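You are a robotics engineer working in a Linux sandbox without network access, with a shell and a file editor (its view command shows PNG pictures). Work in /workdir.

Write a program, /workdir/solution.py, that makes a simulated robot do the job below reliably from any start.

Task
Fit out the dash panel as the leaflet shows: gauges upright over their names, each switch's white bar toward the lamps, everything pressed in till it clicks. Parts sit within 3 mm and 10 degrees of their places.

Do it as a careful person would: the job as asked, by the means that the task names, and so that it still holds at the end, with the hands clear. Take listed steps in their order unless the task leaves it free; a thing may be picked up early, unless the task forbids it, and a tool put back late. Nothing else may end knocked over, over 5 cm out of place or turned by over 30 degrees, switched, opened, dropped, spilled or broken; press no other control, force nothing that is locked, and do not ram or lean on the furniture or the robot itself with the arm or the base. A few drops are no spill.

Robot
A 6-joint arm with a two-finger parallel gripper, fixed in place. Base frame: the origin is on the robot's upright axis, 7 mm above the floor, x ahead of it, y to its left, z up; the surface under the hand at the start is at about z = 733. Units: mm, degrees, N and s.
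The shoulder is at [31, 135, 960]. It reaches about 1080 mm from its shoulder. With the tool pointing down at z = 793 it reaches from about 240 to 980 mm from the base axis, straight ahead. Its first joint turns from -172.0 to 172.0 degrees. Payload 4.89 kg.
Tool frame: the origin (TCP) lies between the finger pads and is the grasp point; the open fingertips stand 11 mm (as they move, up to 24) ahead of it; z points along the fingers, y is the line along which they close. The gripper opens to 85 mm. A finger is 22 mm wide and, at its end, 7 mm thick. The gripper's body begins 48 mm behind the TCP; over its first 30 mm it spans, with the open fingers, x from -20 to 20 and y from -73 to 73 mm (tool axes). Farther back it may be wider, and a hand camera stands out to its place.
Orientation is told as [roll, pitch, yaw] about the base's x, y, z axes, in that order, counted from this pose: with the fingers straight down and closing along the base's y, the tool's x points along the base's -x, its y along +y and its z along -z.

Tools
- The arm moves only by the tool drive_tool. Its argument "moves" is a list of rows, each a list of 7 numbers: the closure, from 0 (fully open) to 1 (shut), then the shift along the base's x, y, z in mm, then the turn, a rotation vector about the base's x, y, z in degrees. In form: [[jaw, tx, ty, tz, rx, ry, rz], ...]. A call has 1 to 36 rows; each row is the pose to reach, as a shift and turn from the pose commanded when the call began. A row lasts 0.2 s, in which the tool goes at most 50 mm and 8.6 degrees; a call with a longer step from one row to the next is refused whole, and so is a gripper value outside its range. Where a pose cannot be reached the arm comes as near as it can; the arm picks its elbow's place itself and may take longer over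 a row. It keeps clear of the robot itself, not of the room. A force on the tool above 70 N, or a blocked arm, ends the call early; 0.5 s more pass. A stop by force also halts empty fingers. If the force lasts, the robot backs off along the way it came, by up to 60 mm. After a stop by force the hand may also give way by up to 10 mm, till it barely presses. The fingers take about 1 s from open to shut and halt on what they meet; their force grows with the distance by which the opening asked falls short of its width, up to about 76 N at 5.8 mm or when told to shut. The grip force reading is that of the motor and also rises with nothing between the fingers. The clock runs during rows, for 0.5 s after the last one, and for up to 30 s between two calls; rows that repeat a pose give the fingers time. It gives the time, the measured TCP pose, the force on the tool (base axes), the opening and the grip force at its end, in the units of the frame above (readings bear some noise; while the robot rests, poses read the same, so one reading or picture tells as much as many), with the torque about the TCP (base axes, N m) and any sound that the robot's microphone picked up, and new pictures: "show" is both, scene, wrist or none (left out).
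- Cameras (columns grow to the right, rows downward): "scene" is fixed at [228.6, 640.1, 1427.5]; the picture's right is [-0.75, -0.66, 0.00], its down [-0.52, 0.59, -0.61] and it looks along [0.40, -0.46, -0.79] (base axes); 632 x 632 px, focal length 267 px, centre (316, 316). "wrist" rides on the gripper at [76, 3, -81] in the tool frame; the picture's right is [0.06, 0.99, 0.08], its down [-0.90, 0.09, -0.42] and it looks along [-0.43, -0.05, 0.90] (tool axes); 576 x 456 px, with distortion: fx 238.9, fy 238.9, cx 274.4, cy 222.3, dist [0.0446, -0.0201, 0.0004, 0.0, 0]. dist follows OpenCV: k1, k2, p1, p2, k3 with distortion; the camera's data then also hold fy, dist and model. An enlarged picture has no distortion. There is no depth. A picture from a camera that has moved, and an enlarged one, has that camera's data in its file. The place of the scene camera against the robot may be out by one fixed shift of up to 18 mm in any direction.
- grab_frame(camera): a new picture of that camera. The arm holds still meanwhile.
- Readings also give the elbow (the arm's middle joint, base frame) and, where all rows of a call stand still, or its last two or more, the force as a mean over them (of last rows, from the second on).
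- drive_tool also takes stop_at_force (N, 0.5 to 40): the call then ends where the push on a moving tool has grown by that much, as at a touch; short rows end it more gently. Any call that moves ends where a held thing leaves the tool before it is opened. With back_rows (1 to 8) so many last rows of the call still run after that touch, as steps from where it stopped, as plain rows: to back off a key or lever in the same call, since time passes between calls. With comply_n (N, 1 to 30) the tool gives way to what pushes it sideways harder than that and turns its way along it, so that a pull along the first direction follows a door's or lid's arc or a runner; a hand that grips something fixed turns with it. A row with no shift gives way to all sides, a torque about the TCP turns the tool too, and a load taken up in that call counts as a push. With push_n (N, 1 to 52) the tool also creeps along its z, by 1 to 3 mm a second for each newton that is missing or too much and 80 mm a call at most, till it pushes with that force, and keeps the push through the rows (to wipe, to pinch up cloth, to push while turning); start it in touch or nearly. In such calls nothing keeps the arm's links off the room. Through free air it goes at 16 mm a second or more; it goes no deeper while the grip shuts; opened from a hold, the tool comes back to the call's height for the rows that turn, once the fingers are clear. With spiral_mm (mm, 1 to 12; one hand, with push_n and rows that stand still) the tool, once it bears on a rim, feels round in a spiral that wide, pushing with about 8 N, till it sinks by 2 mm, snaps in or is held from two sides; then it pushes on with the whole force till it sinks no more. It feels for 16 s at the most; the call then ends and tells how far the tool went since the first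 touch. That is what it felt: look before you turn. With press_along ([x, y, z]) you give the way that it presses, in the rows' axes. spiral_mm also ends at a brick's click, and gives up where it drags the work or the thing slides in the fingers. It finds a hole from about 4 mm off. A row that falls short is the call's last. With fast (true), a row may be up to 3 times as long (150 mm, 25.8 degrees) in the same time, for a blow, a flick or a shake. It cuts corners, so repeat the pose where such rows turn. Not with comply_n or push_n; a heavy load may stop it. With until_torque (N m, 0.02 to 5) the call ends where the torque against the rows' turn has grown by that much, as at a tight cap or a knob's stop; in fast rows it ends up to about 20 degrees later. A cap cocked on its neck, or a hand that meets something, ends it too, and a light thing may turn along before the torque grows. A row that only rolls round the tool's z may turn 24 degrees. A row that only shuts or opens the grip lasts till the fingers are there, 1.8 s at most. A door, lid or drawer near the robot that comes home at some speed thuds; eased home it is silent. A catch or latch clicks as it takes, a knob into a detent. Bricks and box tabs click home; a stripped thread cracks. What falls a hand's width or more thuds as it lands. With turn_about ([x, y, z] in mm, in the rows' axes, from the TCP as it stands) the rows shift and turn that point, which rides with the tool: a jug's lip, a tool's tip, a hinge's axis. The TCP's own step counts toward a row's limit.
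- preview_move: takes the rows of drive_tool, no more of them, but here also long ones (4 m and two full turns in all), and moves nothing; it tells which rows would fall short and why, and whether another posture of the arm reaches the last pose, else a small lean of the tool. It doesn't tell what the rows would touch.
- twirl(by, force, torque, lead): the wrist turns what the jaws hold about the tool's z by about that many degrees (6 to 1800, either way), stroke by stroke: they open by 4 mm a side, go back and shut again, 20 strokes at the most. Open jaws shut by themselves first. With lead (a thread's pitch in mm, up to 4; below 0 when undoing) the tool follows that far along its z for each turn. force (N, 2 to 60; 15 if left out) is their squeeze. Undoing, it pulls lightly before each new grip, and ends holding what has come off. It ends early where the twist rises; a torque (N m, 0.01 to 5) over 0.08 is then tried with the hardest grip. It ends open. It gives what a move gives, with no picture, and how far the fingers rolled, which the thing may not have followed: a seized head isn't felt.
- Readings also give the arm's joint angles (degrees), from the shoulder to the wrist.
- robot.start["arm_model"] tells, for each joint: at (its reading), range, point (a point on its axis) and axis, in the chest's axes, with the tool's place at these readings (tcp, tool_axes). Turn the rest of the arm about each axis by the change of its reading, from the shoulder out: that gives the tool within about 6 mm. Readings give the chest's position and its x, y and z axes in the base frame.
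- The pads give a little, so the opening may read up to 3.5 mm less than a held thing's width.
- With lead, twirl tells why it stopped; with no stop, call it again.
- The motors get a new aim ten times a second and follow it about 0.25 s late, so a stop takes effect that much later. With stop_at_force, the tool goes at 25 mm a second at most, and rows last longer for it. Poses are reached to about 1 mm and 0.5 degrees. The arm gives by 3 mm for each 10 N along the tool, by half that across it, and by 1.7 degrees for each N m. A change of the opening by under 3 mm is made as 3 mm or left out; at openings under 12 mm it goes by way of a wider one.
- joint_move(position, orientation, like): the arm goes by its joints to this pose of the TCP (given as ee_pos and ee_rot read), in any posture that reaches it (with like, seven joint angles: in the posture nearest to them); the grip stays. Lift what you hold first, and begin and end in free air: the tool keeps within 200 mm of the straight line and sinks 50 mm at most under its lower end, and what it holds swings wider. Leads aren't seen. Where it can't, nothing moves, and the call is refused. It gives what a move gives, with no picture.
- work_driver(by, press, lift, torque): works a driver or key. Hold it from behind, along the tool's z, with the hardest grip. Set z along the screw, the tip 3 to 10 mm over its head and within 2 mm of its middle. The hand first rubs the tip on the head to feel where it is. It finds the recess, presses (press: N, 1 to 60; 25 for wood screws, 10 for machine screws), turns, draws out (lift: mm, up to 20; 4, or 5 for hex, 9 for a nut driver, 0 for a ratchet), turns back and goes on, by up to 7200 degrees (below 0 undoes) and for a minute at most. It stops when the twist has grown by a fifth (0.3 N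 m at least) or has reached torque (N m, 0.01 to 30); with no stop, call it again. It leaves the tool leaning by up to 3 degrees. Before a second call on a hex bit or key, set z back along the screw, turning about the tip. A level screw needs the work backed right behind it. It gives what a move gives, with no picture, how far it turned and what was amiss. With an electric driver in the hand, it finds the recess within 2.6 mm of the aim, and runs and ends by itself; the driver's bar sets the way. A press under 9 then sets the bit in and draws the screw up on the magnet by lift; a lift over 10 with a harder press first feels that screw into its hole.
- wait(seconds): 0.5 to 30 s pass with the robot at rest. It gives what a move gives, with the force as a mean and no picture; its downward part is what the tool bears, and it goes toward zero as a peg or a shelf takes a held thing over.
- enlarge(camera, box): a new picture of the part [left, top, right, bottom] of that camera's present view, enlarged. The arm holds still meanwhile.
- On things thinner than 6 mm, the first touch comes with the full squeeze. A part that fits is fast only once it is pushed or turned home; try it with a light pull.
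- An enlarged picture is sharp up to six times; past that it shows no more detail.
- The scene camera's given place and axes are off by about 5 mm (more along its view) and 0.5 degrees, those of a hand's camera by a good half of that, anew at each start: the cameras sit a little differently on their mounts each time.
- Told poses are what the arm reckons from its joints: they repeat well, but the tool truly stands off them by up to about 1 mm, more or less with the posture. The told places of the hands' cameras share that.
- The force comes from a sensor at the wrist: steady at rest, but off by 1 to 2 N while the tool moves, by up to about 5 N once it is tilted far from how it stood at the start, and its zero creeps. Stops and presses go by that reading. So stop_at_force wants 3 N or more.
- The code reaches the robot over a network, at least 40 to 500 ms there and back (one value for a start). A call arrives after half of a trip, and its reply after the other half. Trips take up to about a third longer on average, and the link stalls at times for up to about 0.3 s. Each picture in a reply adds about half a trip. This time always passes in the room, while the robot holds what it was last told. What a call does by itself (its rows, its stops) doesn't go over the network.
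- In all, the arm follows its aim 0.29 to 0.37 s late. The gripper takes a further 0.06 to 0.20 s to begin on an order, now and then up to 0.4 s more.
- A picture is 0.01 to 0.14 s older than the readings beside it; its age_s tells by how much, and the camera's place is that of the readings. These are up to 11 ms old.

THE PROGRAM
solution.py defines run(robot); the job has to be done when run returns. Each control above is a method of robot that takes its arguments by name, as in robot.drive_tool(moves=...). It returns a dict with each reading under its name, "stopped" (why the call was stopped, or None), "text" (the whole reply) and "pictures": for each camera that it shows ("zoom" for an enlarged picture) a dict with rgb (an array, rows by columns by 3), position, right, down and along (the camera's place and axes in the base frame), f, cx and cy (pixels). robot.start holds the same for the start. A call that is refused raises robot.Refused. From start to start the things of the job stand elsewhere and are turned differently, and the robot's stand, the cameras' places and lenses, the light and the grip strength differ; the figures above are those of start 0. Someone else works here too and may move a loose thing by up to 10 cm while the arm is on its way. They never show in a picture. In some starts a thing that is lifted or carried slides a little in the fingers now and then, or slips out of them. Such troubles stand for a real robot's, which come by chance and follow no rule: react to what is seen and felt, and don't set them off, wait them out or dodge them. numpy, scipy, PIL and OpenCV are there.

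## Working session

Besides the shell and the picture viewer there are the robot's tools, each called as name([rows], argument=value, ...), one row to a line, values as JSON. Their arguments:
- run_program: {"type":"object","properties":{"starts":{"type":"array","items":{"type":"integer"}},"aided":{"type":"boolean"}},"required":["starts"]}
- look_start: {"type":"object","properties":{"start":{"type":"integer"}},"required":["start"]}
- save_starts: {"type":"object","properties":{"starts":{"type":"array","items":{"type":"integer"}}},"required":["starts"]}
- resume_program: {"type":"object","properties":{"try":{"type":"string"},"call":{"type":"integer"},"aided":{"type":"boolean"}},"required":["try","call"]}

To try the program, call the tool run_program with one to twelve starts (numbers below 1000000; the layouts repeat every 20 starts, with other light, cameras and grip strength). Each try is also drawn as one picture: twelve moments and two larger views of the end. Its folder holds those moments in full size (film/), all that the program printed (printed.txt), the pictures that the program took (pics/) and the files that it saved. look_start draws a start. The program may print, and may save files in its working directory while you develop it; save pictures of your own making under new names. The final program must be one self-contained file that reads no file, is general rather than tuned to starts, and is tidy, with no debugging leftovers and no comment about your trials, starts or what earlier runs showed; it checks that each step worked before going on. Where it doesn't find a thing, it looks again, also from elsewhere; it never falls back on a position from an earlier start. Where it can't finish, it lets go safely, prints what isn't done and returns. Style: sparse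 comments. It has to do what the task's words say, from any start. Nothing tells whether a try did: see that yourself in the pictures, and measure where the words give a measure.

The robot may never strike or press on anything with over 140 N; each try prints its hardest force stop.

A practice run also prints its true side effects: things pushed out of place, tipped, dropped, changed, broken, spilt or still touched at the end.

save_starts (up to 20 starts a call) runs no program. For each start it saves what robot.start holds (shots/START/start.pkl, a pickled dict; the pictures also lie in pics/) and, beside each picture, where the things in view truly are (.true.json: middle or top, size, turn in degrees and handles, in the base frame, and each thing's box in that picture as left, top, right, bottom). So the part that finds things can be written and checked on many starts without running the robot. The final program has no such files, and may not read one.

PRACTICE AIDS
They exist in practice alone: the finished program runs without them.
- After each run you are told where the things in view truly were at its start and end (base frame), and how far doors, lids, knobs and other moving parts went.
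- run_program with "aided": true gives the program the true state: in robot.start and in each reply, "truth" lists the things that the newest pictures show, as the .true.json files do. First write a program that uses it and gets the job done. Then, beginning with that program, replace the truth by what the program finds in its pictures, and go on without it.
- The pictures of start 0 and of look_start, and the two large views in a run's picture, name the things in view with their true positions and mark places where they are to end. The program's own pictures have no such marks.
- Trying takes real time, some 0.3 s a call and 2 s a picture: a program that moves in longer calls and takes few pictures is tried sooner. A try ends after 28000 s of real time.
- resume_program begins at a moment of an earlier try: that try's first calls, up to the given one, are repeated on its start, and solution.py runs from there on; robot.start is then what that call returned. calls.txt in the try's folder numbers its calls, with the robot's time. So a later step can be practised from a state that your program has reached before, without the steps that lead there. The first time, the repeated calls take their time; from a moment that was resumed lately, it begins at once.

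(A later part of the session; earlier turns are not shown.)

```bash
cd /workdir && cat src/l_room.py src/m_arm.py src/n_bench.py
```

```text
# ---------------------------------------------------------------- room for the hand

SHOULDER_OUT, SHOULDER_Z, WRIST_ASIDE = 60.0, 960.0, 121.0
ARM_LENGTH, WRIST_LINK, HAND_LENGTH = 817.0, 100.0, 242.0
CAMERA = np.array([-76.0, 0.0, 81.0])
OPEN_BY, RELEASE_BY = 13.0, 8.0
LEANS = (0, 8, 15, -15, 22, -22, 29, -29, 36, -36, -45, -52, -60)
UPRIGHT = 10.0


@dataclass
class Pose:
    """The hand's pose. At yaw 0 its camera looks along x; a positive lean tips the fingers that way."""
    tcp: np.ndarray
    yaw: float
    lean: float = 0.0

    @staticmethod
    def of(tcp, turn):
        return Pose(tcp, heading(turn[:, 1]) - 90, float(np.degrees(np.arctan2(turn[2, 0], turn[2, 2]))))

    @property
    def turn(self):
        return rot_z(self.yaw) @ rot_y(-self.lean)

    def shifted(self, by):
        return replace(self, tcp=self.tcp + by)

    def raised(self, by):
        return self.shifted(UP * by)

    def wrist(self):
        """The bearing of the arm, and the places of its last two joints."""
        back = self.turn[:, 2]
        last = self.tcp + back * HAND_LENGTH
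        bearing = heading(last) - np.degrees(np.arcsin(WRIST_ASIDE / max(np.hypot(*last[:2]), WRIST_ASIDE)))
        return bearing, last - WRIST_LINK * unit(np.cross(direction(bearing + 90), back)), last

    def spare_reach(self):
        bearing, joint, _ = self.wrist()
        return ARM_LENGTH - np.hypot(joint @ direction(bearing) - SHOULDER_OUT, joint[2] - SHOULDER_Z)

    def twist(self):
        return wrap(self.yaw - self.wrist()[0])

    def reachable(self, lift=110):
        return abs(self.twist()) < 165 and min(self.spare_reach(), self.raised(lift).spare_reach()) > 6

    def hull(self, gap):
        """Points on the outside of the fingers, the gripper, its camera and the wrist."""
        half, tip = gap / 2, tip_reach(gap)
        rings = [(11, half, -tip), (11, half + 7, -tip), (11, half + 14, 17 - tip), (11, half + 17, 32 - tip),
                 (14, half + 33, 45 - tip), (20, 73, 48), (20, 36, 48), (38, 40, 80), (20, 73, 90), (45, 45, 150)]
        points = [(i * x, j * y, z) for x, y, z in rings for i in (-1, 0, 1) for j in (-1, 1)]
        points += [(x, y, z) for x, z in ((-55, 85), (-80, 72), (-100, 66), (-115, 95)) for y in (-45, -15, 15, 45)]
        bearing, joint, last = self.wrist()
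        ball = 60 * np.vstack([np.eye(3), -np.eye(3)])
        return np.vstack([np.array(points) @ self.turn.T + self.tcp, last + ball, joint + ball,
                          joint - WRIST_ASIDE * direction(bearing + 90) + ball])


def path_through(poses, step):
    """Poses along straight lines, turning the way that the wrist allows."""
    nodes = [np.r_[p.tcp, p.wrist()[0] + p.twist(), p.lean] for p in poses]
    path = []
    for a, b in zip(nodes, nodes[1:]):
        count = int(max(np.linalg.norm((b - a)[:3]) / step, np.linalg.norm((b - a)[3:]) / 7.5)) + 1
        path += [Pose(n[:3], *n[3:]) for n in np.linspace(a, b, count + 1)[1:]]
    return path


@dataclass
class Block:
    """An upright obstacle with rounded corners. Its top may rise along its own y."""
    top: np.ndarray
    yaw: float
    width: float
    length: float
    radius: float = 0.0
    slope: float = 0.0

    @staticmethod
    def round(part):
        lying = UPRIGHT < part.tilt < 175
        yaw = heading(part.axes[:, 2]) if lying else part.yaw
        corners = part.corners @ rot_z(yaw)
        low, high = corners.min(0), corners.max(0)
        width, length, _ = high - low
        radius = 0 if lying or part.kind.name == "switch" else min(width, length) / 2
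        return Block(rot_z(yaw) @ at_height((low + high) / 2, high[2]), yaw, width, length, radius)

    def distances(self, points):
        local = (points - self.top) @ rot_z(self.yaw)
        out = np.abs(local[..., :2]) - [self.width / 2 - self.radius, self.length / 2 - self.radius]
        side = np.linalg.norm(np.maximum(out, 0), axis=-1) + np.minimum(out.max(-1), 0) - self.radius
        above = (local[..., 2] - self.slope * local[..., 1]) / np.hypot(1, self.slope)
        return np.where((side > 0) & (above > 0), np.hypot(side, above), np.maximum(side, above))

    def hides(self, point, eye):
        return self.distances(np.linspace(point, eye, 60)).min() < 0


def clearance(points, blocks):
    """The least distance of the points from those blocks that reach up to them."""
    low = points[:, 2].min()
    return min([b.distances(points).min() for b in blocks if b.slope or b.top[2] > low], default=100.0)


def width_across(part, yaw):
    return float(np.ptp(part.corners @ direction(yaw + 90)))


def grip_pose(part, yaw, lean):
    """The hand on the part's head, with the lowest corner of the fingertips at the grip height."""
    low = part.to_base(UP * part.kind.grip)
    if part.tilt > 45:
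        low = at_height(part.head, max(part.head[2] - 12, part.corners[:, 2].min() + 1.5))
    ahead, _, back = Pose(low, yaw, lean).turn.T
    slide = np.clip(lean / 5, -5, 5)
    tips = low + UP * (11 - abs(slide)) * abs(ahead[2]) + ahead * slide
    return Pose(tips + back * tip_reach(width_across(part, yaw)), yaw, lean)


def pitch(held):
    """The lean of the hand at which a held part stands upright."""
    return float(np.degrees(np.arctan2(held.axes[0, 2], held.axes[2, 2])))


def in_hand(pose, part):
    """The part in the hand's axes, as the fingers square it up."""
    held = replace(part, foot=(part.foot - pose.tcp) @ pose.turn * [1, 0, 1], axes=pose.turn.T @ part.axes, buried=0)
    tip = rot_y(pitch(held))
    return replace(held, axes=tip @ rot_z(heading(tip.T @ held.axes[:, 0])))


def in_room(pose, held):
    return replace(held, foot=pose.tcp + pose.turn @ held.foot, axes=pose.turn @ held.axes)


def seat_pose(held, seat):
    """Lamps and knobs have no right way round, so the hand may face the panel with them."""
    yaw = seat.yaw + 90 if seat.kind.round else Pose.of(seat.foot, seat.axes @ held.axes.T).yaw
    pose = Pose(seat.foot, yaw, pitch(held))
    return pose.shifted(-pose.turn @ held.foot)


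def righting_lean(held, lean):
    """The lean in which to put a fallen part down, and how many more turns it will need then."""
    for turns, tilt in ((0, 0), (1, 90), (1, -90)):
        wanted = wrap(pitch(held) - tilt)
        if min(LEANS) - 3 <= wanted <= max(LEANS) + 3:
            return float(np.clip(wanted, min(LEANS), max(LEANS))), turns
    return lean, 2


def choose_grip(part, seat, blocks, shunned):
    """The grip that leaves most room and, for a fallen part, best lets it be stood up."""
    if UPRIGHT < part.tilt < 175:
        yaws = heading(part.axes[:, 2]) + np.array([0, 180])
    else:
        yaws = part.yaw + np.arange(0, 360, 90 if part.kind.name == "switch" else 10)
    best, best_merit = None, -np.inf
    for lean, yaw in itertools.product(LEANS, yaws):
        grip = grip_pose(part, yaw, lean)
        held, width = in_hand(grip, part), width_across(part, yaw)
        stops = [(grip, width + OPEN_BY)]
        cost = abs(lean) / 8 + 8 * sum(abs(wrap(2 * (yaw - other))) < 50 for other in shunned)
        if part.tilt < UPRIGHT:
            stops.append((seat_pose(held, seat), width + RELEASE_BY))
        else:
            end, turns = righting_lean(held, lean)
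            cost += 8 * turns + (end / 30) ** 2
        cost += max(abs(pose.twist()) for pose, _ in stops) / 60
        if 10 - cost > best_merit and all(pose.reachable() for pose, _ in stops):
            room = min(clearance(pose.hull(gap), blocks) for pose, gap in stops)
            merit = min(room, 6) + min(room, 15) / 4 + 2 * min(room, 0) - cost
            if room > -3 and merit > best_merit:
                best, best_merit = grip, merit
    return best


# ---------------------------------------------------------------- the arm

FULL_GAP = 85.0
TOOL_DOWN = np.diag([-1.0, 1.0, -1.0])


class Arm:
    def __init__(self, robot):
        self.robot = robot
        self.reply = robot.start
        self.jaw = 0.0
        self.clicks = 0
        self.wide = None

    @property
    def position(self):
        return np.array(self.reply["ee_pos"], float)

    @property
    def turn(self):
        return Rotation.from_euler("xyz", self.reply["ee_rot"], degrees=True).as_matrix()

    @property
    def pose(self):
        return Pose.of(self.position, self.turn)

    @property
    def gap(self):
        return float(self.reply["finger_gap"])

    @property
    def hand(self):
        return self.position, self.turn @ TOOL_DOWN, self.gap

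    @property
    def force(self):
        return np.array(self.reply.get("mean force", self.reply["wrist_force"]), float)

    def listen(self, reply):
        """Counts the parts that have clicked home, less those that popped out again."""
        heard = str(reply.get("heard", ""))
        self.clicks += heard.count("snap") + heard.count("click") - heard.count("pop")
        return reply

    def drive(self, rows, gap=None, **options):
        """Runs the rows; true if they ran to their end."""
        if gap is not None:
            self.jaw = float(np.clip(1 - gap / FULL_GAP, 0, 1))
        moves = [[self.jaw] + [float(v) for v in row] for row in rows]
        self.reply = self.listen(self.robot.drive_tool(moves=moves, **options))
        return not self.reply["stopped"]

    def move(self, *poses, gap=None, step=45.0, **options):
        path = path_through([self.pose, *poses], step)
        while path:
            here, turn = self.position, self.turn
            leg = list(itertools.takewhile(lambda p: abs(p.yaw - path[0].yaw) < 150, path[:36]))
            path = path[len(leg):]
            rows = [np.r_[p.tcp - here, Rotation.from_matrix(p.turn @ turn.T).as_rotvec(degrees=True)] for p in leg]
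            if not self.drive(rows, gap, **options):
                return False
        return True

    def settle(self, pose):
        for _ in range(3):
            twist = Rotation.from_matrix(pose.turn @ self.turn.T).magnitude()
            if flat_dist(pose.tcp, self.position) < 0.5 and np.degrees(twist) < 0.8:
                break
            self.move(pose)

    def shift(self, by, step=45.0, rest=0, **options):
        count = int(np.linalg.norm(by) / step) + 1
        rows = [np.r_[np.asarray(by, float) * (i + 1) / count, 0, 0, 0] for i in range(count)]
        return self.drive(rows + rows[-1:] * rest, **options)

    def set_gap(self, gap):
        self.drive(np.zeros((2, 6)), gap)

    def picture(self):
        self.wide = dict(self.listen(self.robot.grab_frame(camera="wrist"))["pictures"]["wrist"], hand=self.hand)
        return self.wide

    def close_up(self, point, span):
        """An enlarged picture that shows about span mm round the point."""
        view, (tcp, axes, _) = View(self.wide), self.wide["hand"]
        point = axes @ self.hand[1].T @ (point - self.position) + tcp
        size = np.array(view.rgb.shape[1::-1])
        share = span * view.focal[0] / ((point - view.position) @ view.axes[:, 2]) / size[1]
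        half = size * np.clip(share, 1 / 6, 0.9) / 2
        middle = np.clip(view.project(point), half, size - half)
        box = [int(v) for v in np.r_[middle - half, middle + half]]
        return dict(self.listen(self.robot.enlarge(camera="wrist", box=box))["pictures"]["zoom"], hand=self.hand)


# ---------------------------------------------------------------- what is where on the bench

SPOTTED, CONFIRMED = 0.24, 0.33


class Trouble(Exception):
    pass


class Bench:
    """Finds the panel, the leaflet and the parts, and moves the hand among them."""

    def __init__(self, arm):
        self.arm = arm
        self.mount = np.zeros(6)
        self.panel = self.leaflet = None
        self.seats, self.filled, self.loose, self.fixtures = [], set(), [], []
        self.ground, self.doubted = [], []

    @property
    def face(self):
        return self.panel.origin[2]

    @property
    def table(self):
        return self.face - PANEL_HEIGHT * self.panel.scale

    @property
    def rack_floor(self):
        return self.table + (RACK_HEIGHT - LAMP_BURIED) * self.panel.scale

    def over_panel(self, points):
        return (np.abs(self.panel.to_local(points)[..., :2]) < np.array(PANEL_SIZE) / 2).all(-1)

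    def by_panel(self, x, y, z, turn=0, lean=0):
        return Pose(self.panel.origin + rot_z(self.panel.yaw) @ [x, y, z], self.panel.yaw + 90 + turn, lean)

    def blocks(self, but=None):
        return self.fixtures + [Block.round(part) for part in [*self.loose, *self.filled] if part is not but]

    def wanted(self, kind):
        return sum(seat.kind is kind and seat not in self.filled for seat in self.seats)

    def known(self, kind):
        return [part for part in self.loose if part.kind is kind]

    def close_up(self, point, span):
        return View(self.arm.close_up(point, span), self.mount)

    def travel(self, goal, **options):
        """Goes up, across and down to the goal, keeping away from the leaflet."""
        ends = [p.raised(max(0, self.face + 95 - p.tcp[2])) for p in (self.arm.pose, goal)]
        for back in (0, 80, 160):
            via = [p.shifted(-back * direction(self.panel.yaw + 90)) for p in ends]
            if all(clearance(p.hull(FULL_GAP), [self.leaflet]) > 20 and p.spare_reach() > 3
                   for p in path_through(via, 40)):
                break
        return self.arm.move(ends[0], *via[:back], ends[1], goal, **options)

    def find_panel(self):
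        for bearing in (0, -35, 35, -70, 70, 15, -15):
            self.arm.move(Pose(direction(bearing) * 690 + UP * 1150, bearing), gap=FULL_GAP)
            score, self.panel = spot_panel(View(self.arm.picture()))
            if score > 0.28 and self.measure_panel() and self.touch_panel():
                size = np.array(PANEL_SIZE) * self.panel.scale
                self.fixtures = [Block(self.panel.origin, self.panel.yaw, *size),
                                 Block(at_height(self.panel.origin, self.table + 12), self.panel.yaw, *size * [1.19, 1.04])]
                return
            self.arm.move(self.arm.pose.raised(1150 - self.arm.position[2]))
        raise Trouble("the panel was not found")

    def measure_panel(self):
        pictures = []
        for stand in ((0, 40, 140, 0), (-60, 0, 120, 90), (-90, 20, 60, 0), (90, 20, 60, 0), (60, 0, 120, -90)):
            self.arm.move(self.by_panel(*stand))
            pictures.append(self.arm.picture())
            if len(pictures) == 1:
                score, rough = spot_panel(View(pictures[0]))
                if score < 0.25 or flat_dist(rough.origin, self.panel.origin) > 60:
                    return False
                self.panel = fit_panel(pictures, rough, np.zeros(6), (4, 2), False)[0]
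        self.panel, self.mount, agreeing = fit_panel(pictures, self.panel, np.zeros(6), (10, 8, 6, 4, 2, 1.5), True)
        return agreeing > 0.8

    def touch_panel(self):
        self.arm.move(self.by_panel(0, 0, 45), gap=0)
        if self.arm.shift(-UP * 35, step=1, stop_at_force=4):
            return False
        rise = self.arm.position[2] - tip_reach(0) - self.face
        self.panel.origin[2] += rise
        self.mount[2] -= rise
        self.arm.shift(UP * 50)
        return True

    def read_leaflet(self):
        for stand in ((30, 50, 170, 0, 35), (110, 50, 200, 0, 25), (-50, 50, 200, 0, 25), (190, 30, 230, 0, 20)):
            self.arm.move(self.by_panel(*stand), gap=FULL_GAP)
            view = View(self.arm.picture(), self.mount)
            sheet = find_sheet(view, self.panel, self.table)
            order = sheet and read_plan(view, sheet)
            if order:
                slope = np.tan(SHEET_SLOPE)
                self.leaflet = Block(sheet.to_base([0, 0.23, 0.23 * slope]), sheet.yaw, sheet.scale + 10,
                                     0.46 * sheet.scale, slope=slope)
                self.fixtures.append(self.leaflet)
                self.seats = [Part(kind, self.panel.to_base([x, y, -kind.sunk]), rot_z(self.panel.yaw),
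                                   self.panel.scale, kind.sunk) for kind, (x, y) in zip(order, SEATS)]
                return
        raise Trouble("the leaflet could not be read")

    def lookouts(self):
        places = ((310, 60), (310, -130), (-290, -130), (-290, 60), (0, -170), (0, 60), (450, -40), (-430, -40))
        return [self.by_panel(x, y, 180) for x, y in places]

    def survey(self):
        for pose in self.lookouts()[:4]:
            self.travel(pose, gap=FULL_GAP)
            self.look_round()
        corners = self.panel.to_base(slab(*PANEL_SIZE, 0, 0))
        self.ground = np.vstack([corners] + [part.foot for part in self.loose if part.score > 0.35])[:, :2]
        lamps = [part.foot for part in self.loose if part.kind.name == "lamp"]
        if len(lamps) > 1:
            a, b = max(itertools.combinations(lamps, 2), key=lambda ends: flat_dist(*ends))
            length = flat_dist(a, b) + RACK_PITCH * (1.1 + 2 * max(len(LAMPS) - len(lamps), 0))
            top = at_height((a + b) / 2, self.table + RACK_HEIGHT * self.panel.scale)
            self.fixtures.append(Block(top, heading(b - a), length, RACK_WIDTH * self.panel.scale))

    def spot(self, view, kind, fallen):
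        """Where a wide picture shows parts of this kind: standing on the table, or anyhow and anywhere."""
        height = view.position[2] - self.table
        grid = Frame(at_height(self.arm.position, self.table + 30), 0).grid(1.7 * height, 1.7 * height, 2.5)
        allowed = view.sees(grid) & (fallen | ~self.over_panel(view.cast(grid, self.face)))
        paints = [kind.colour] + ["grey"] * (fallen and kind.name == "gauge")
        screens = [self.leaflet] + [Block.round(seat) for seat in self.filled]
        found = []
        for paint in paints:
            peaks = (p for p in paint_peaks(view, grid, allowed, paint)
                     if not any(screen.hides(p, view.position) for screen in screens))
            for point in itertools.islice(peaks, 14 if fallen else 8):
                level = self.rack_floor if kind.name == "lamp" and not fallen else self.table
                if self.over_panel(view.cast(point, self.face + 10)):
                    level = self.face
                part = max(match_poses(view, kind, self.panel.scale, point, level, fallen), key=lambda p: p.score)
                # A plain round outline matches more things than one with prints.
                found.append(replace(part, score=part.score * (0.62 if kind.round and not part.tilt else 1)))
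        return found

    def look_round(self, sought=None):
        """Renews the list of loose parts from a wide picture. Gives the likely places of the kind sought."""
        view = View(self.arm.picture(), self.mount)
        seen = apart([part for kind in KINDS if self.wanted(kind)
                      for part in self.spot(view, kind, False) if part.score > SPOTTED])
        unseen = apart(self.loose, seen)
        self.loose = seen + unseen
        for part in unseen:
            spare = len(self.known(part.kind)) > self.wanted(part.kind)
            near = flat_dist(part.foot, self.arm.position) < 170
            if view.sees(part.corners).all() and (spare or (near and part.kind is sought)):
                self.loose.remove(part)
        likely = [part for part in seen if part.kind is sought]
        if len(self.known(sought)) < self.wanted(sought):
            others = [part for part in seen if part.score > 0.4]
            likely += apart([part for part in self.spot(view, sought, True) if part.score > 0.14], others + likely)[:3]
        return likely

    def viewpoints(self, point):
        """Poses, well apart from each other, from which the camera has a free view of the point."""
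        yaw, poses = heading(point), []
        for (back, lean), side in itertools.product(((70, 0), (130, 20), (10, 0), (200, 25)), (50, -50, 130, -130)):
            eye = at_height(point + rot_z(yaw) @ [-back, side, 0], max(point[2] + 190, self.face + 180))
            pose = Pose(eye, yaw, lean)
            pose = pose.shifted(-pose.turn @ CAMERA)
            if (pose.reachable(0) and clearance(pose.hull(FULL_GAP), self.fixtures) > 20
                    and not any(block.hides(point, eye) for block in self.fixtures if block.distances(point) > 0)
                    and all(flat_dist(pose.tcp, other.tcp) > 70 for other in poses)):
                poses.append(pose)
        return poses

    def inspect(self, guess):
        """The part as close-ups from two sides show it, or None if they do not bear the guess out."""
        doubts = sum(p.kind is guess.kind and flat_dist(p.middle, guess.middle) < 15 for p in self.doubted)
        poses, views = self.viewpoints(guess.head), []
        if len(poses) < 2 or doubts > 2:
            return None
        for pose in (poses * 3)[doubts:doubts + 2]:
            if np.linalg.norm(pose.tcp - self.arm.position) > 15:
                self.travel(pose, gap=FULL_GAP)
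            views.append(self.close_up(guess.middle, 1.8 * guess.size + 30))
        levels = [(self.table, 0), (self.table + RACK_HEIGHT * guess.scale, 0), (self.face, 0)]
        if self.over_panel(guess.middle):
            levels = [(self.face, 0), (self.face - guess.kind.sunk * guess.scale + 0.6, guess.kind.sunk)]
        elif guess.kind.name == "lamp":
            levels.append((self.rack_floor, LAMP_BURIED))
        part = identify(views, guess, levels)
        self.loose = [other for other in self.loose if other is not guess]
        if part.score < CONFIRMED or any(np.linalg.norm(part.head - seat.head) < 8 for seat in self.filled):
            self.doubted.append(guess)
            return None
        self.loose = [part] + apart(self.loose, [part])
        return part

    def find(self, kind):
        """Loose parts of this kind: first where they were last seen, then all over the bench."""
        leads = sorted(self.known(kind), key=lambda p: (p.score > 0, -clearance(p.corners, self.blocks(p))))
        stands = [(pose, lead.middle) for lead in leads for pose in self.viewpoints(lead.head)[:1]]
        for pose, near in stands + [(pose, pose.tcp) for pose in self.lookouts()]:
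            self.travel(pose, gap=FULL_GAP)
            for guess in sorted(self.look_round(kind), key=lambda p: flat_dist(p.middle, near) - 200 * p.score):
                part = self.inspect(guess)
                if part:
                    yield part


def apart(parts, others=()):
    """The parts, best first, without those that overlap a better one or one of the others."""
    kept = []
    for part in sorted(parts, key=lambda p: -p.score):
        if all(flat_dist(part.middle, p.middle) > 0.42 * (part.kind.width + p.kind.width) for p in [*others, *kept]):
            kept.append(part)
    return kept
```

```bash
cd /workdir && cat src/o_job.py hook.py
```

```text
# ---------------------------------------------------------------- the job

class Job:
    def __init__(self, robot):
        self.arm = Arm(robot)
        self.bench = Bench(self.arm)
        self.held = None
        self.clicked = set()
        self.bad_grips = []

    def do(self):
        bench = self.bench
        bench.find_panel()
        bench.read_leaflet()
        bench.survey()
        for seats in (bench.seats[:len(GAUGE_SEATS + LAMP_SEATS)], bench.seats):
            for _ in range(3):
                for seat in seats:
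                    self.fit(seat)
                self.press_loosened()
                self.check(seats)
                if bench.filled.issuperset(seats):
                    break

    def fit(self, seat):
        for _ in range(8):
            if seat in self.bench.filled:
                return
            for part in self.bench.find(seat.kind):
                if self.handle(part, seat):
                    break
            else:
                return

    def handle(self, part, seat):
        """Brings the part a step nearer to its seat; false if there is no way to grip it."""
        if is_in(part, seat):
            self.bench.loose.remove(part)
            self.bench.filled.add(seat)
            if seat not in self.clicked:
                self.press_top(seat)
            return True
        shunned = [grip.yaw for grip in self.bad_grips if flat_dist(grip.tcp, part.head) < 30]
        grip = choose_grip(part, seat, self.bench.blocks(part), shunned)
        if grip is None:
            return False
        if self.pick(part, grip):
            if part.tilt < UPRIGHT:
                self.insert(seat)
            if self.held:
                self.set_down()
        return True

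    def pick(self, part, grip):
        arm, bench = self.arm, self.bench
        width = width_across(part, grip.yaw)
        if not bench.travel(grip.raised(45), gap=min(width + 35, FULL_GAP)):
            self.bad_grips.append(grip)
            return False
        view = bench.close_up(part.head, part.size + 50)
        turns = 0 if part.kind.round and part.tilt < UPRIGHT else 3
        seen = fit_part([view], part, (2, 1, 0.7), [3, 3, 0, 0, 0, turns])
        if edge_support(view, seen) < 0.35:
            return False
        grip = grip_pose(seen, grip.yaw + heading(seen.axes @ part.axes[0]), grip.lean)
        arm.move(grip.raised(max(22, part.corners[:, 2].max() - grip.tcp[2] + 30)), gap=width + OPEN_BY)
        if arm.move(grip, step=5, stop_at_force=8):
            arm.settle(grip)
            arm.set_gap(0)
            if -4.5 < arm.gap - width < 3:
                self.held = in_hand(arm.pose, seen)
                bench.loose.remove(part)
                arm.shift(UP * (part.buried + 15), step=10)
                return self.holding()
            arm.set_gap(width + OPEN_BY)
        self.bad_grips.append(grip)
        arm.shift(UP * 50, step=15)
        return False

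    def holding(self):
        """Whether the part is still in the hand. If not, it is to be sought under the hand."""
        if self.arm.gap < width_across(self.held, 0) - 8:
            self.drop_from_hand(score=0)
            self.arm.shift(UP * 30, step=15, rest=8)
        return self.held is not None

    def drop_from_hand(self, score):
        part, self.held = in_room(self.arm.pose, self.held), None
        level = self.bench.face if self.bench.over_panel(part.middle) else self.bench.table
        self.bench.loose.append(replace(part.resting_on(min(level, part.corners[:, 2].min())), score=score))

    def let_go(self):
        self.arm.set_gap(width_across(self.held, 0) + RELEASE_BY)
        self.arm.shift(UP * 40, step=15)

    def carry(self, goal):
        """Carries the part to the pose and sees how it sits in the fingers there."""
        arrived = self.bench.travel(goal, step=30)
        if not self.holding() or not arrived:
            return False
        pose = self.arm.pose
        part = in_room(pose, self.held)
        self.held = in_hand(pose, follow_slide(self.bench.close_up(part.middle, part.size + 40), part, pose.yaw))
        return True

    def insert(self, seat):
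        """Puts the held part into its seat. It stays in the hand if it does not go in."""
        arm = self.arm
        run_in = (SPINDLE_HEIGHT + KNOB.sunk if seat.kind is KNOB else seat.kind.sunk) * seat.scale
        if not self.carry(seat_pose(self.held, seat).raised(run_in + 10)):
            return
        goal, clicks = seat_pose(self.held, seat), arm.clicks
        arm.settle(goal.raised(run_in + 6))
        arm.shift(UP * (goal.tcp[2] - 3 - arm.position[2]), step=3, stop_at_force=6)
        if self.holding() and arm.position[2] - goal.tcp[2] > 0.55 * run_in:
            arm.drive(np.zeros((30, 6)), push_n=15, spiral_mm=5, press_along=[0, 0, -1])
        if not self.held or not self.holding():
            return
        if arm.position[2] - goal.tcp[2] > 0.55 * run_in:
            arm.shift(UP * (run_in + 5), step=10)
            self.holding()
            return
        pushed = self.push(clicks, 28, goal.tcp[2] - 1)
        # Some of the push stays on while the fingers open, so that they do not draw the part out again.
        arm.shift(UP * max(pushed - 5, 0))
        self.let_go()
        self.held = None
        self.bench.filled.add(seat)
        self.clicked.add(seat)
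        if arm.clicks <= clicks:
            self.clicked.remove(seat)
            self.press_top(seat)

    def push(self, clicks, force, lowest):
        """Pushes down in steps till the count of clicks is passed. Gives how far it was told to go."""
        arm, pushed = self.arm, 0.0
        while arm.clicks <= clicks and arm.force[2] < force and arm.position[2] > lowest and pushed < 45:
            step = float(np.clip((force + 2 - arm.force[2]) / 3, 1.5, 6))
            if not arm.shift(-UP * step, step=3, rest=2):
                return 0.0
            pushed += step
        return pushed

    def press_top(self, seat, tries=3):
        """Presses on the part with shut fingers till it clicks."""
        arm, clicks = self.arm, self.arm.clicks
        # The edge of the fingertips bears on a sloping rocker, and has to do so over the switch's middle.
        offsets = (-11, -8, -14) if seat.kind.name == "switch" else (0, 8, -8)
        for offset in offsets[:tries]:
            top = seat.to_base(UP * seat.kind.height) + seat.axes[:, 1] * offset
            pose = Pose(top + UP * tip_reach(0), seat.yaw + 90)
            if flat_dist(arm.position, top) > 40:
                self.bench.travel(pose.raised(30), gap=0)
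            arm.move(pose.raised(25), gap=0)
            arm.set_gap(0)
            arm.shift(-UP * 32, step=3, stop_at_force=6)
            proud = arm.position[2] - pose.tcp[2]
            pushed = self.push(clicks, 56 if proud < 4 or seat.kind is KNOB else 25, pose.tcp[2] - 5)
            arm.shift(UP * (pushed + 25), step=10)
            if arm.clicks > clicks:
                self.clicked.add(seat)
                return

    def press_loosened(self):
        """Presses the fitted parts again if one was heard to pop out."""
        for seat in reversed(self.bench.seats):
            if self.arm.clicks < len(self.clicked) and seat in self.bench.filled:
                self.press_top(seat, tries=1)

    def set_down(self):
        """Puts the held part on a free piece of the table, as near to upright as the wrist allows."""
        arm = self.arm
        for _ in range(2):
            goal = self.free_place()
            if not self.carry(goal.raised(25)):
                if self.held:
                    raise Trouble("the arm was stopped while carrying a part")
                return
            if abs(righting_lean(self.held, goal.lean)[0] - goal.lean) < 4:
                break
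        arm.shift(-UP * 35, step=2, stop_at_force=4)
        if self.holding():
            held = self.held
            self.drop_from_hand(score=0)
            arm.set_gap(width_across(held, 0) + OPEN_BY)
            arm.shift(UP * 50, step=15)

    def free_place(self):
        """The hand's pose for putting the held part down."""
        bench, blocks = self.bench, self.bench.blocks()
        spots = replace(bench.panel, origin=at_height(bench.panel.origin, bench.table)).grid(900, 500, 20).reshape(-1, 3)
        edges = ConvexHull(bench.ground).equations
        spots = spots[(spots[:, :2] @ edges[:, :2].T + edges[:, 2]).max(1) < -10]
        free = np.min([block.distances(spots) for block in blocks], 0)
        merit = np.minimum(free, 90) - np.abs(np.hypot(*spots[:, :2].T) - 680) / 8
        lean, _ = righting_lean(self.held, self.arm.pose.lean)
        options = []
        for index, yaw in itertools.product(np.argsort(-merit)[:15], range(0, 360, 20)):
            pose = Pose(spots[index], yaw, lean)
            part = in_room(pose, self.held)
            pose = pose.shifted(part.moved(spots[index] - part.middle).resting_on(bench.table).foot - part.foot)
            hull = pose.hull(FULL_GAP)
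            if pose.reachable(140) and pose.wrist()[1][2] > bench.table + 100:
                options.append((min(clearance(hull, blocks), 30) + merit[index] / 5 - abs(pose.twist()) / 20, pose))
        if not options:
            raise Trouble("there is no free place to put a part down")
        return max(options, key=lambda option: option[0])[1]

    def check(self, seats):
        """Looks at the fitted parts; those that do not sit right count as loose again."""
        bench = self.bench
        doubtful = [seat for seat in seats if seat in bench.filled]
        for stand in ((0, -20, 110), (-90, -50, 110), (90, 10, 110)):
            if doubtful:
                bench.travel(bench.by_panel(*stand), gap=FULL_GAP)
            views = []
            for seat in list(doubtful):
                if not any(view.sees(seat.halo(view)).all() for view in views):
                    views.append(bench.close_up(seat.head + 35 * seat.axes[:, 0], 130))
                view = max(views, key=lambda v: v.sees(seat.halo(v)).sum())
                part = fit_part([view], seat, (2, 1.2, 0.8), [2, 2, 0, 0, 0, 10 * (not seat.kind.round)])
                if is_in(part, seat) and judge(view, part) > 0.25:
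                    doubtful.remove(seat)
        for seat in doubtful:
            bench.filled.remove(seat)
            bench.loose.append(replace(seat, score=0))

    def withdraw(self):
        """Lets go of what is held, once it rests on something, and takes the hand clear."""
        if self.held:
            self.arm.shift(-UP * 175, step=5, stop_at_force=4)
            self.let_go()
        if self.bench.leaflet:
            self.bench.travel(self.bench.by_panel(0, -80, 200))
        self.arm.set_gap(FULL_GAP)

    def faults(self):
        for number, seat in enumerate(self.bench.seats, 1):
            if seat not in self.bench.filled:
                yield f"the {seat.kind} for place {number} is not fitted"
            elif seat not in self.clicked:
                yield f"the {seat.kind} in place {number} was not heard to click"
        if self.arm.clicks < len(self.clicked & self.bench.filled):
            yield "a part was heard to pop out again"


def is_in(part, seat):
    return (flat_dist(part.foot, seat.foot) < 2.5 and abs(part.foot[2] - seat.foot[2]) < 4 and part.tilt < UPRIGHT
            and (seat.kind.round or abs(wrap(part.yaw - seat.yaw)) < 8))


def run(robot):
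    job, faults = Job(robot), []
    for stage in (job.do, job.withdraw):
        try:
            stage()
        except (Trouble, robot.Refused) as trouble:
            faults.append(str(trouble))
    faults += job.faults()
    print("Not done: " + "; ".join(faults) + "." if faults else "The panel is fitted out and every part clicked.")

import time as _time, traceback as _tb
_run=run
_COL={'fuel':'yellow','oil':'green','water':'blue','volts':'red'}
def _fmt(x,R):
    if isinstance(x,Part):
        s=f'<{x.kind} {x.middle.round(1)} y{x.yaw:.0f} t{x.tilt:.0f} s{x.score:.2f}'
        T=[t for t in R.truth or [] if t['name'].split()[-1]==x.kind.name and _COL.get(t['name'].split()[0],t['name'].split()[0])==x.kind.colour]
        if T:
            t=min(T,key=lambda t:np.linalg.norm(t['centre']-x.middle)); s+=f" | err {(x.middle-t['centre']).round(1)} y{t['yaw']:.0f} t{t['tilt']}"
        return s+'>'
    if isinstance(x,Pose): return f'Pose({x.tcp.round(1)} y{x.yaw:.0f} l{x.lean:.0f})'
    if isinstance(x,(list,tuple)): return '['+', '.join(_fmt(v,R) for v in x if isinstance(v,(Part,Pose,float,bool)))+']'
    if isinstance(x,float): return f'{x:.2f}'
    return str(x) if isinstance(x,(Kind,bool,int,np.bool_,type(None))) else ''
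def _hook(R):
    depth=[0]
    def wrapf(owner,name,enter=False,top=False):
        f=owner[name] if isinstance(owner,dict) else getattr(owner,name)
        def g(*a,**k):
            if enter: R.log('>',name,*[_fmt(x,R).split(' | ')[0] for x in a]); R.tag=name+' '+' '.join(str(getattr(x,'kind',x)) for x in a if isinstance(x,(Part,Kind)))
            leaf=isinstance(owner,dict); depth[0]+=leaf
            try: r=f(*a,**k)
            finally: depth[0]-=leaf
            if not enter and not(top and depth[0]): R.log('=',name,*[_fmt(x,R) for x in a if not isinstance(x,list)],'->',_fmt(r,R))
            if name=='survey':
                b=a[0]; pickle.dump((b.panel.origin,b.panel.yaw,b.panel.scale,b.mount),open('cal.pkl','wb')); R.log('CAL',b.panel,b.mount,len(b.loose),[str(s.kind)[0] for s in b.seats],_fmt(b.loose,R))
            return r
        if isinstance(owner,dict): owner[name]=g
        else: setattr(owner,name,g)
    G=_run.__globals__
    for n in ('identify','choose_grip','follow_slide'): wrapf(G,n)
    for n in ('judge','edge_support'): wrapf(G,n,top=True)
    for n in ('look_round','inspect'): wrapf(Bench,n)
    wrapf(Bench,'survey',True); wrapf(Bench,'find',True); wrapf(Bench,'read_leaflet',True)
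    for n in ('pick','insert','press_top','set_down','check','withdraw'): wrapf(Job,n,True)
    wrapf(Job,'free_place'); wrapf(Job,'pick')
    fit=Bench.find
    def find(b,kind):
        def enc(p): return (str(p.kind),p.foot,p.axes,p.scale,p.buried,p.score)
        j=R.job
        R.states[R.n]=dict(panel=vars(b.panel),mount=b.mount,fixtures=[vars(f) for f in b.fixtures],seats=[enc(s) for s in b.seats],filled=[s in b.filled for s in b.seats],clicked=[s in j.clicked for s in b.seats],loose=[enc(p) for p in b.loose],ground=b.ground,clicks=b.arm.clicks,jaw=b.arm.jaw)
        pickle.dump(R.states,open('states.pkl','wb')); R.log('STATE',R.n)
        return fit(b,kind)
    Bench.find=find
    init=Job.__init__
    def ji(j,r): init(j,r); R.job=j
    Job.__init__=ji; R.states={}
def _restore(j,s):
    KN={str(k):k for k in KINDS}; b=j.bench
    dec=lambda e:Part(KN[e[0]],*e[1:])
    b.panel=Frame(**s['panel']); b.mount=s['mount']; b.fixtures=[Block(**f) for f in s['fixtures']]; b.leaflet=b.fixtures[2]
    b.seats=[dec(e) for e in s['seats']]; b.filled={x for x,f in zip(b.seats,s['filled']) if f}; j.clicked={x for x,f in zip(b.seats,s['clicked']) if f}
    b.loose=[dec(e) for e in s['loose']]; b.ground=s['ground']; j.arm.clicks=s['clicks']; j.arm.jaw=s['jaw']; j.arm.picture()
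def run(robot):
    R=Rec(robot); _hook(R); t=_time.process_time(); _run(R); R.log('CPU',_time.process_time()-t)
```

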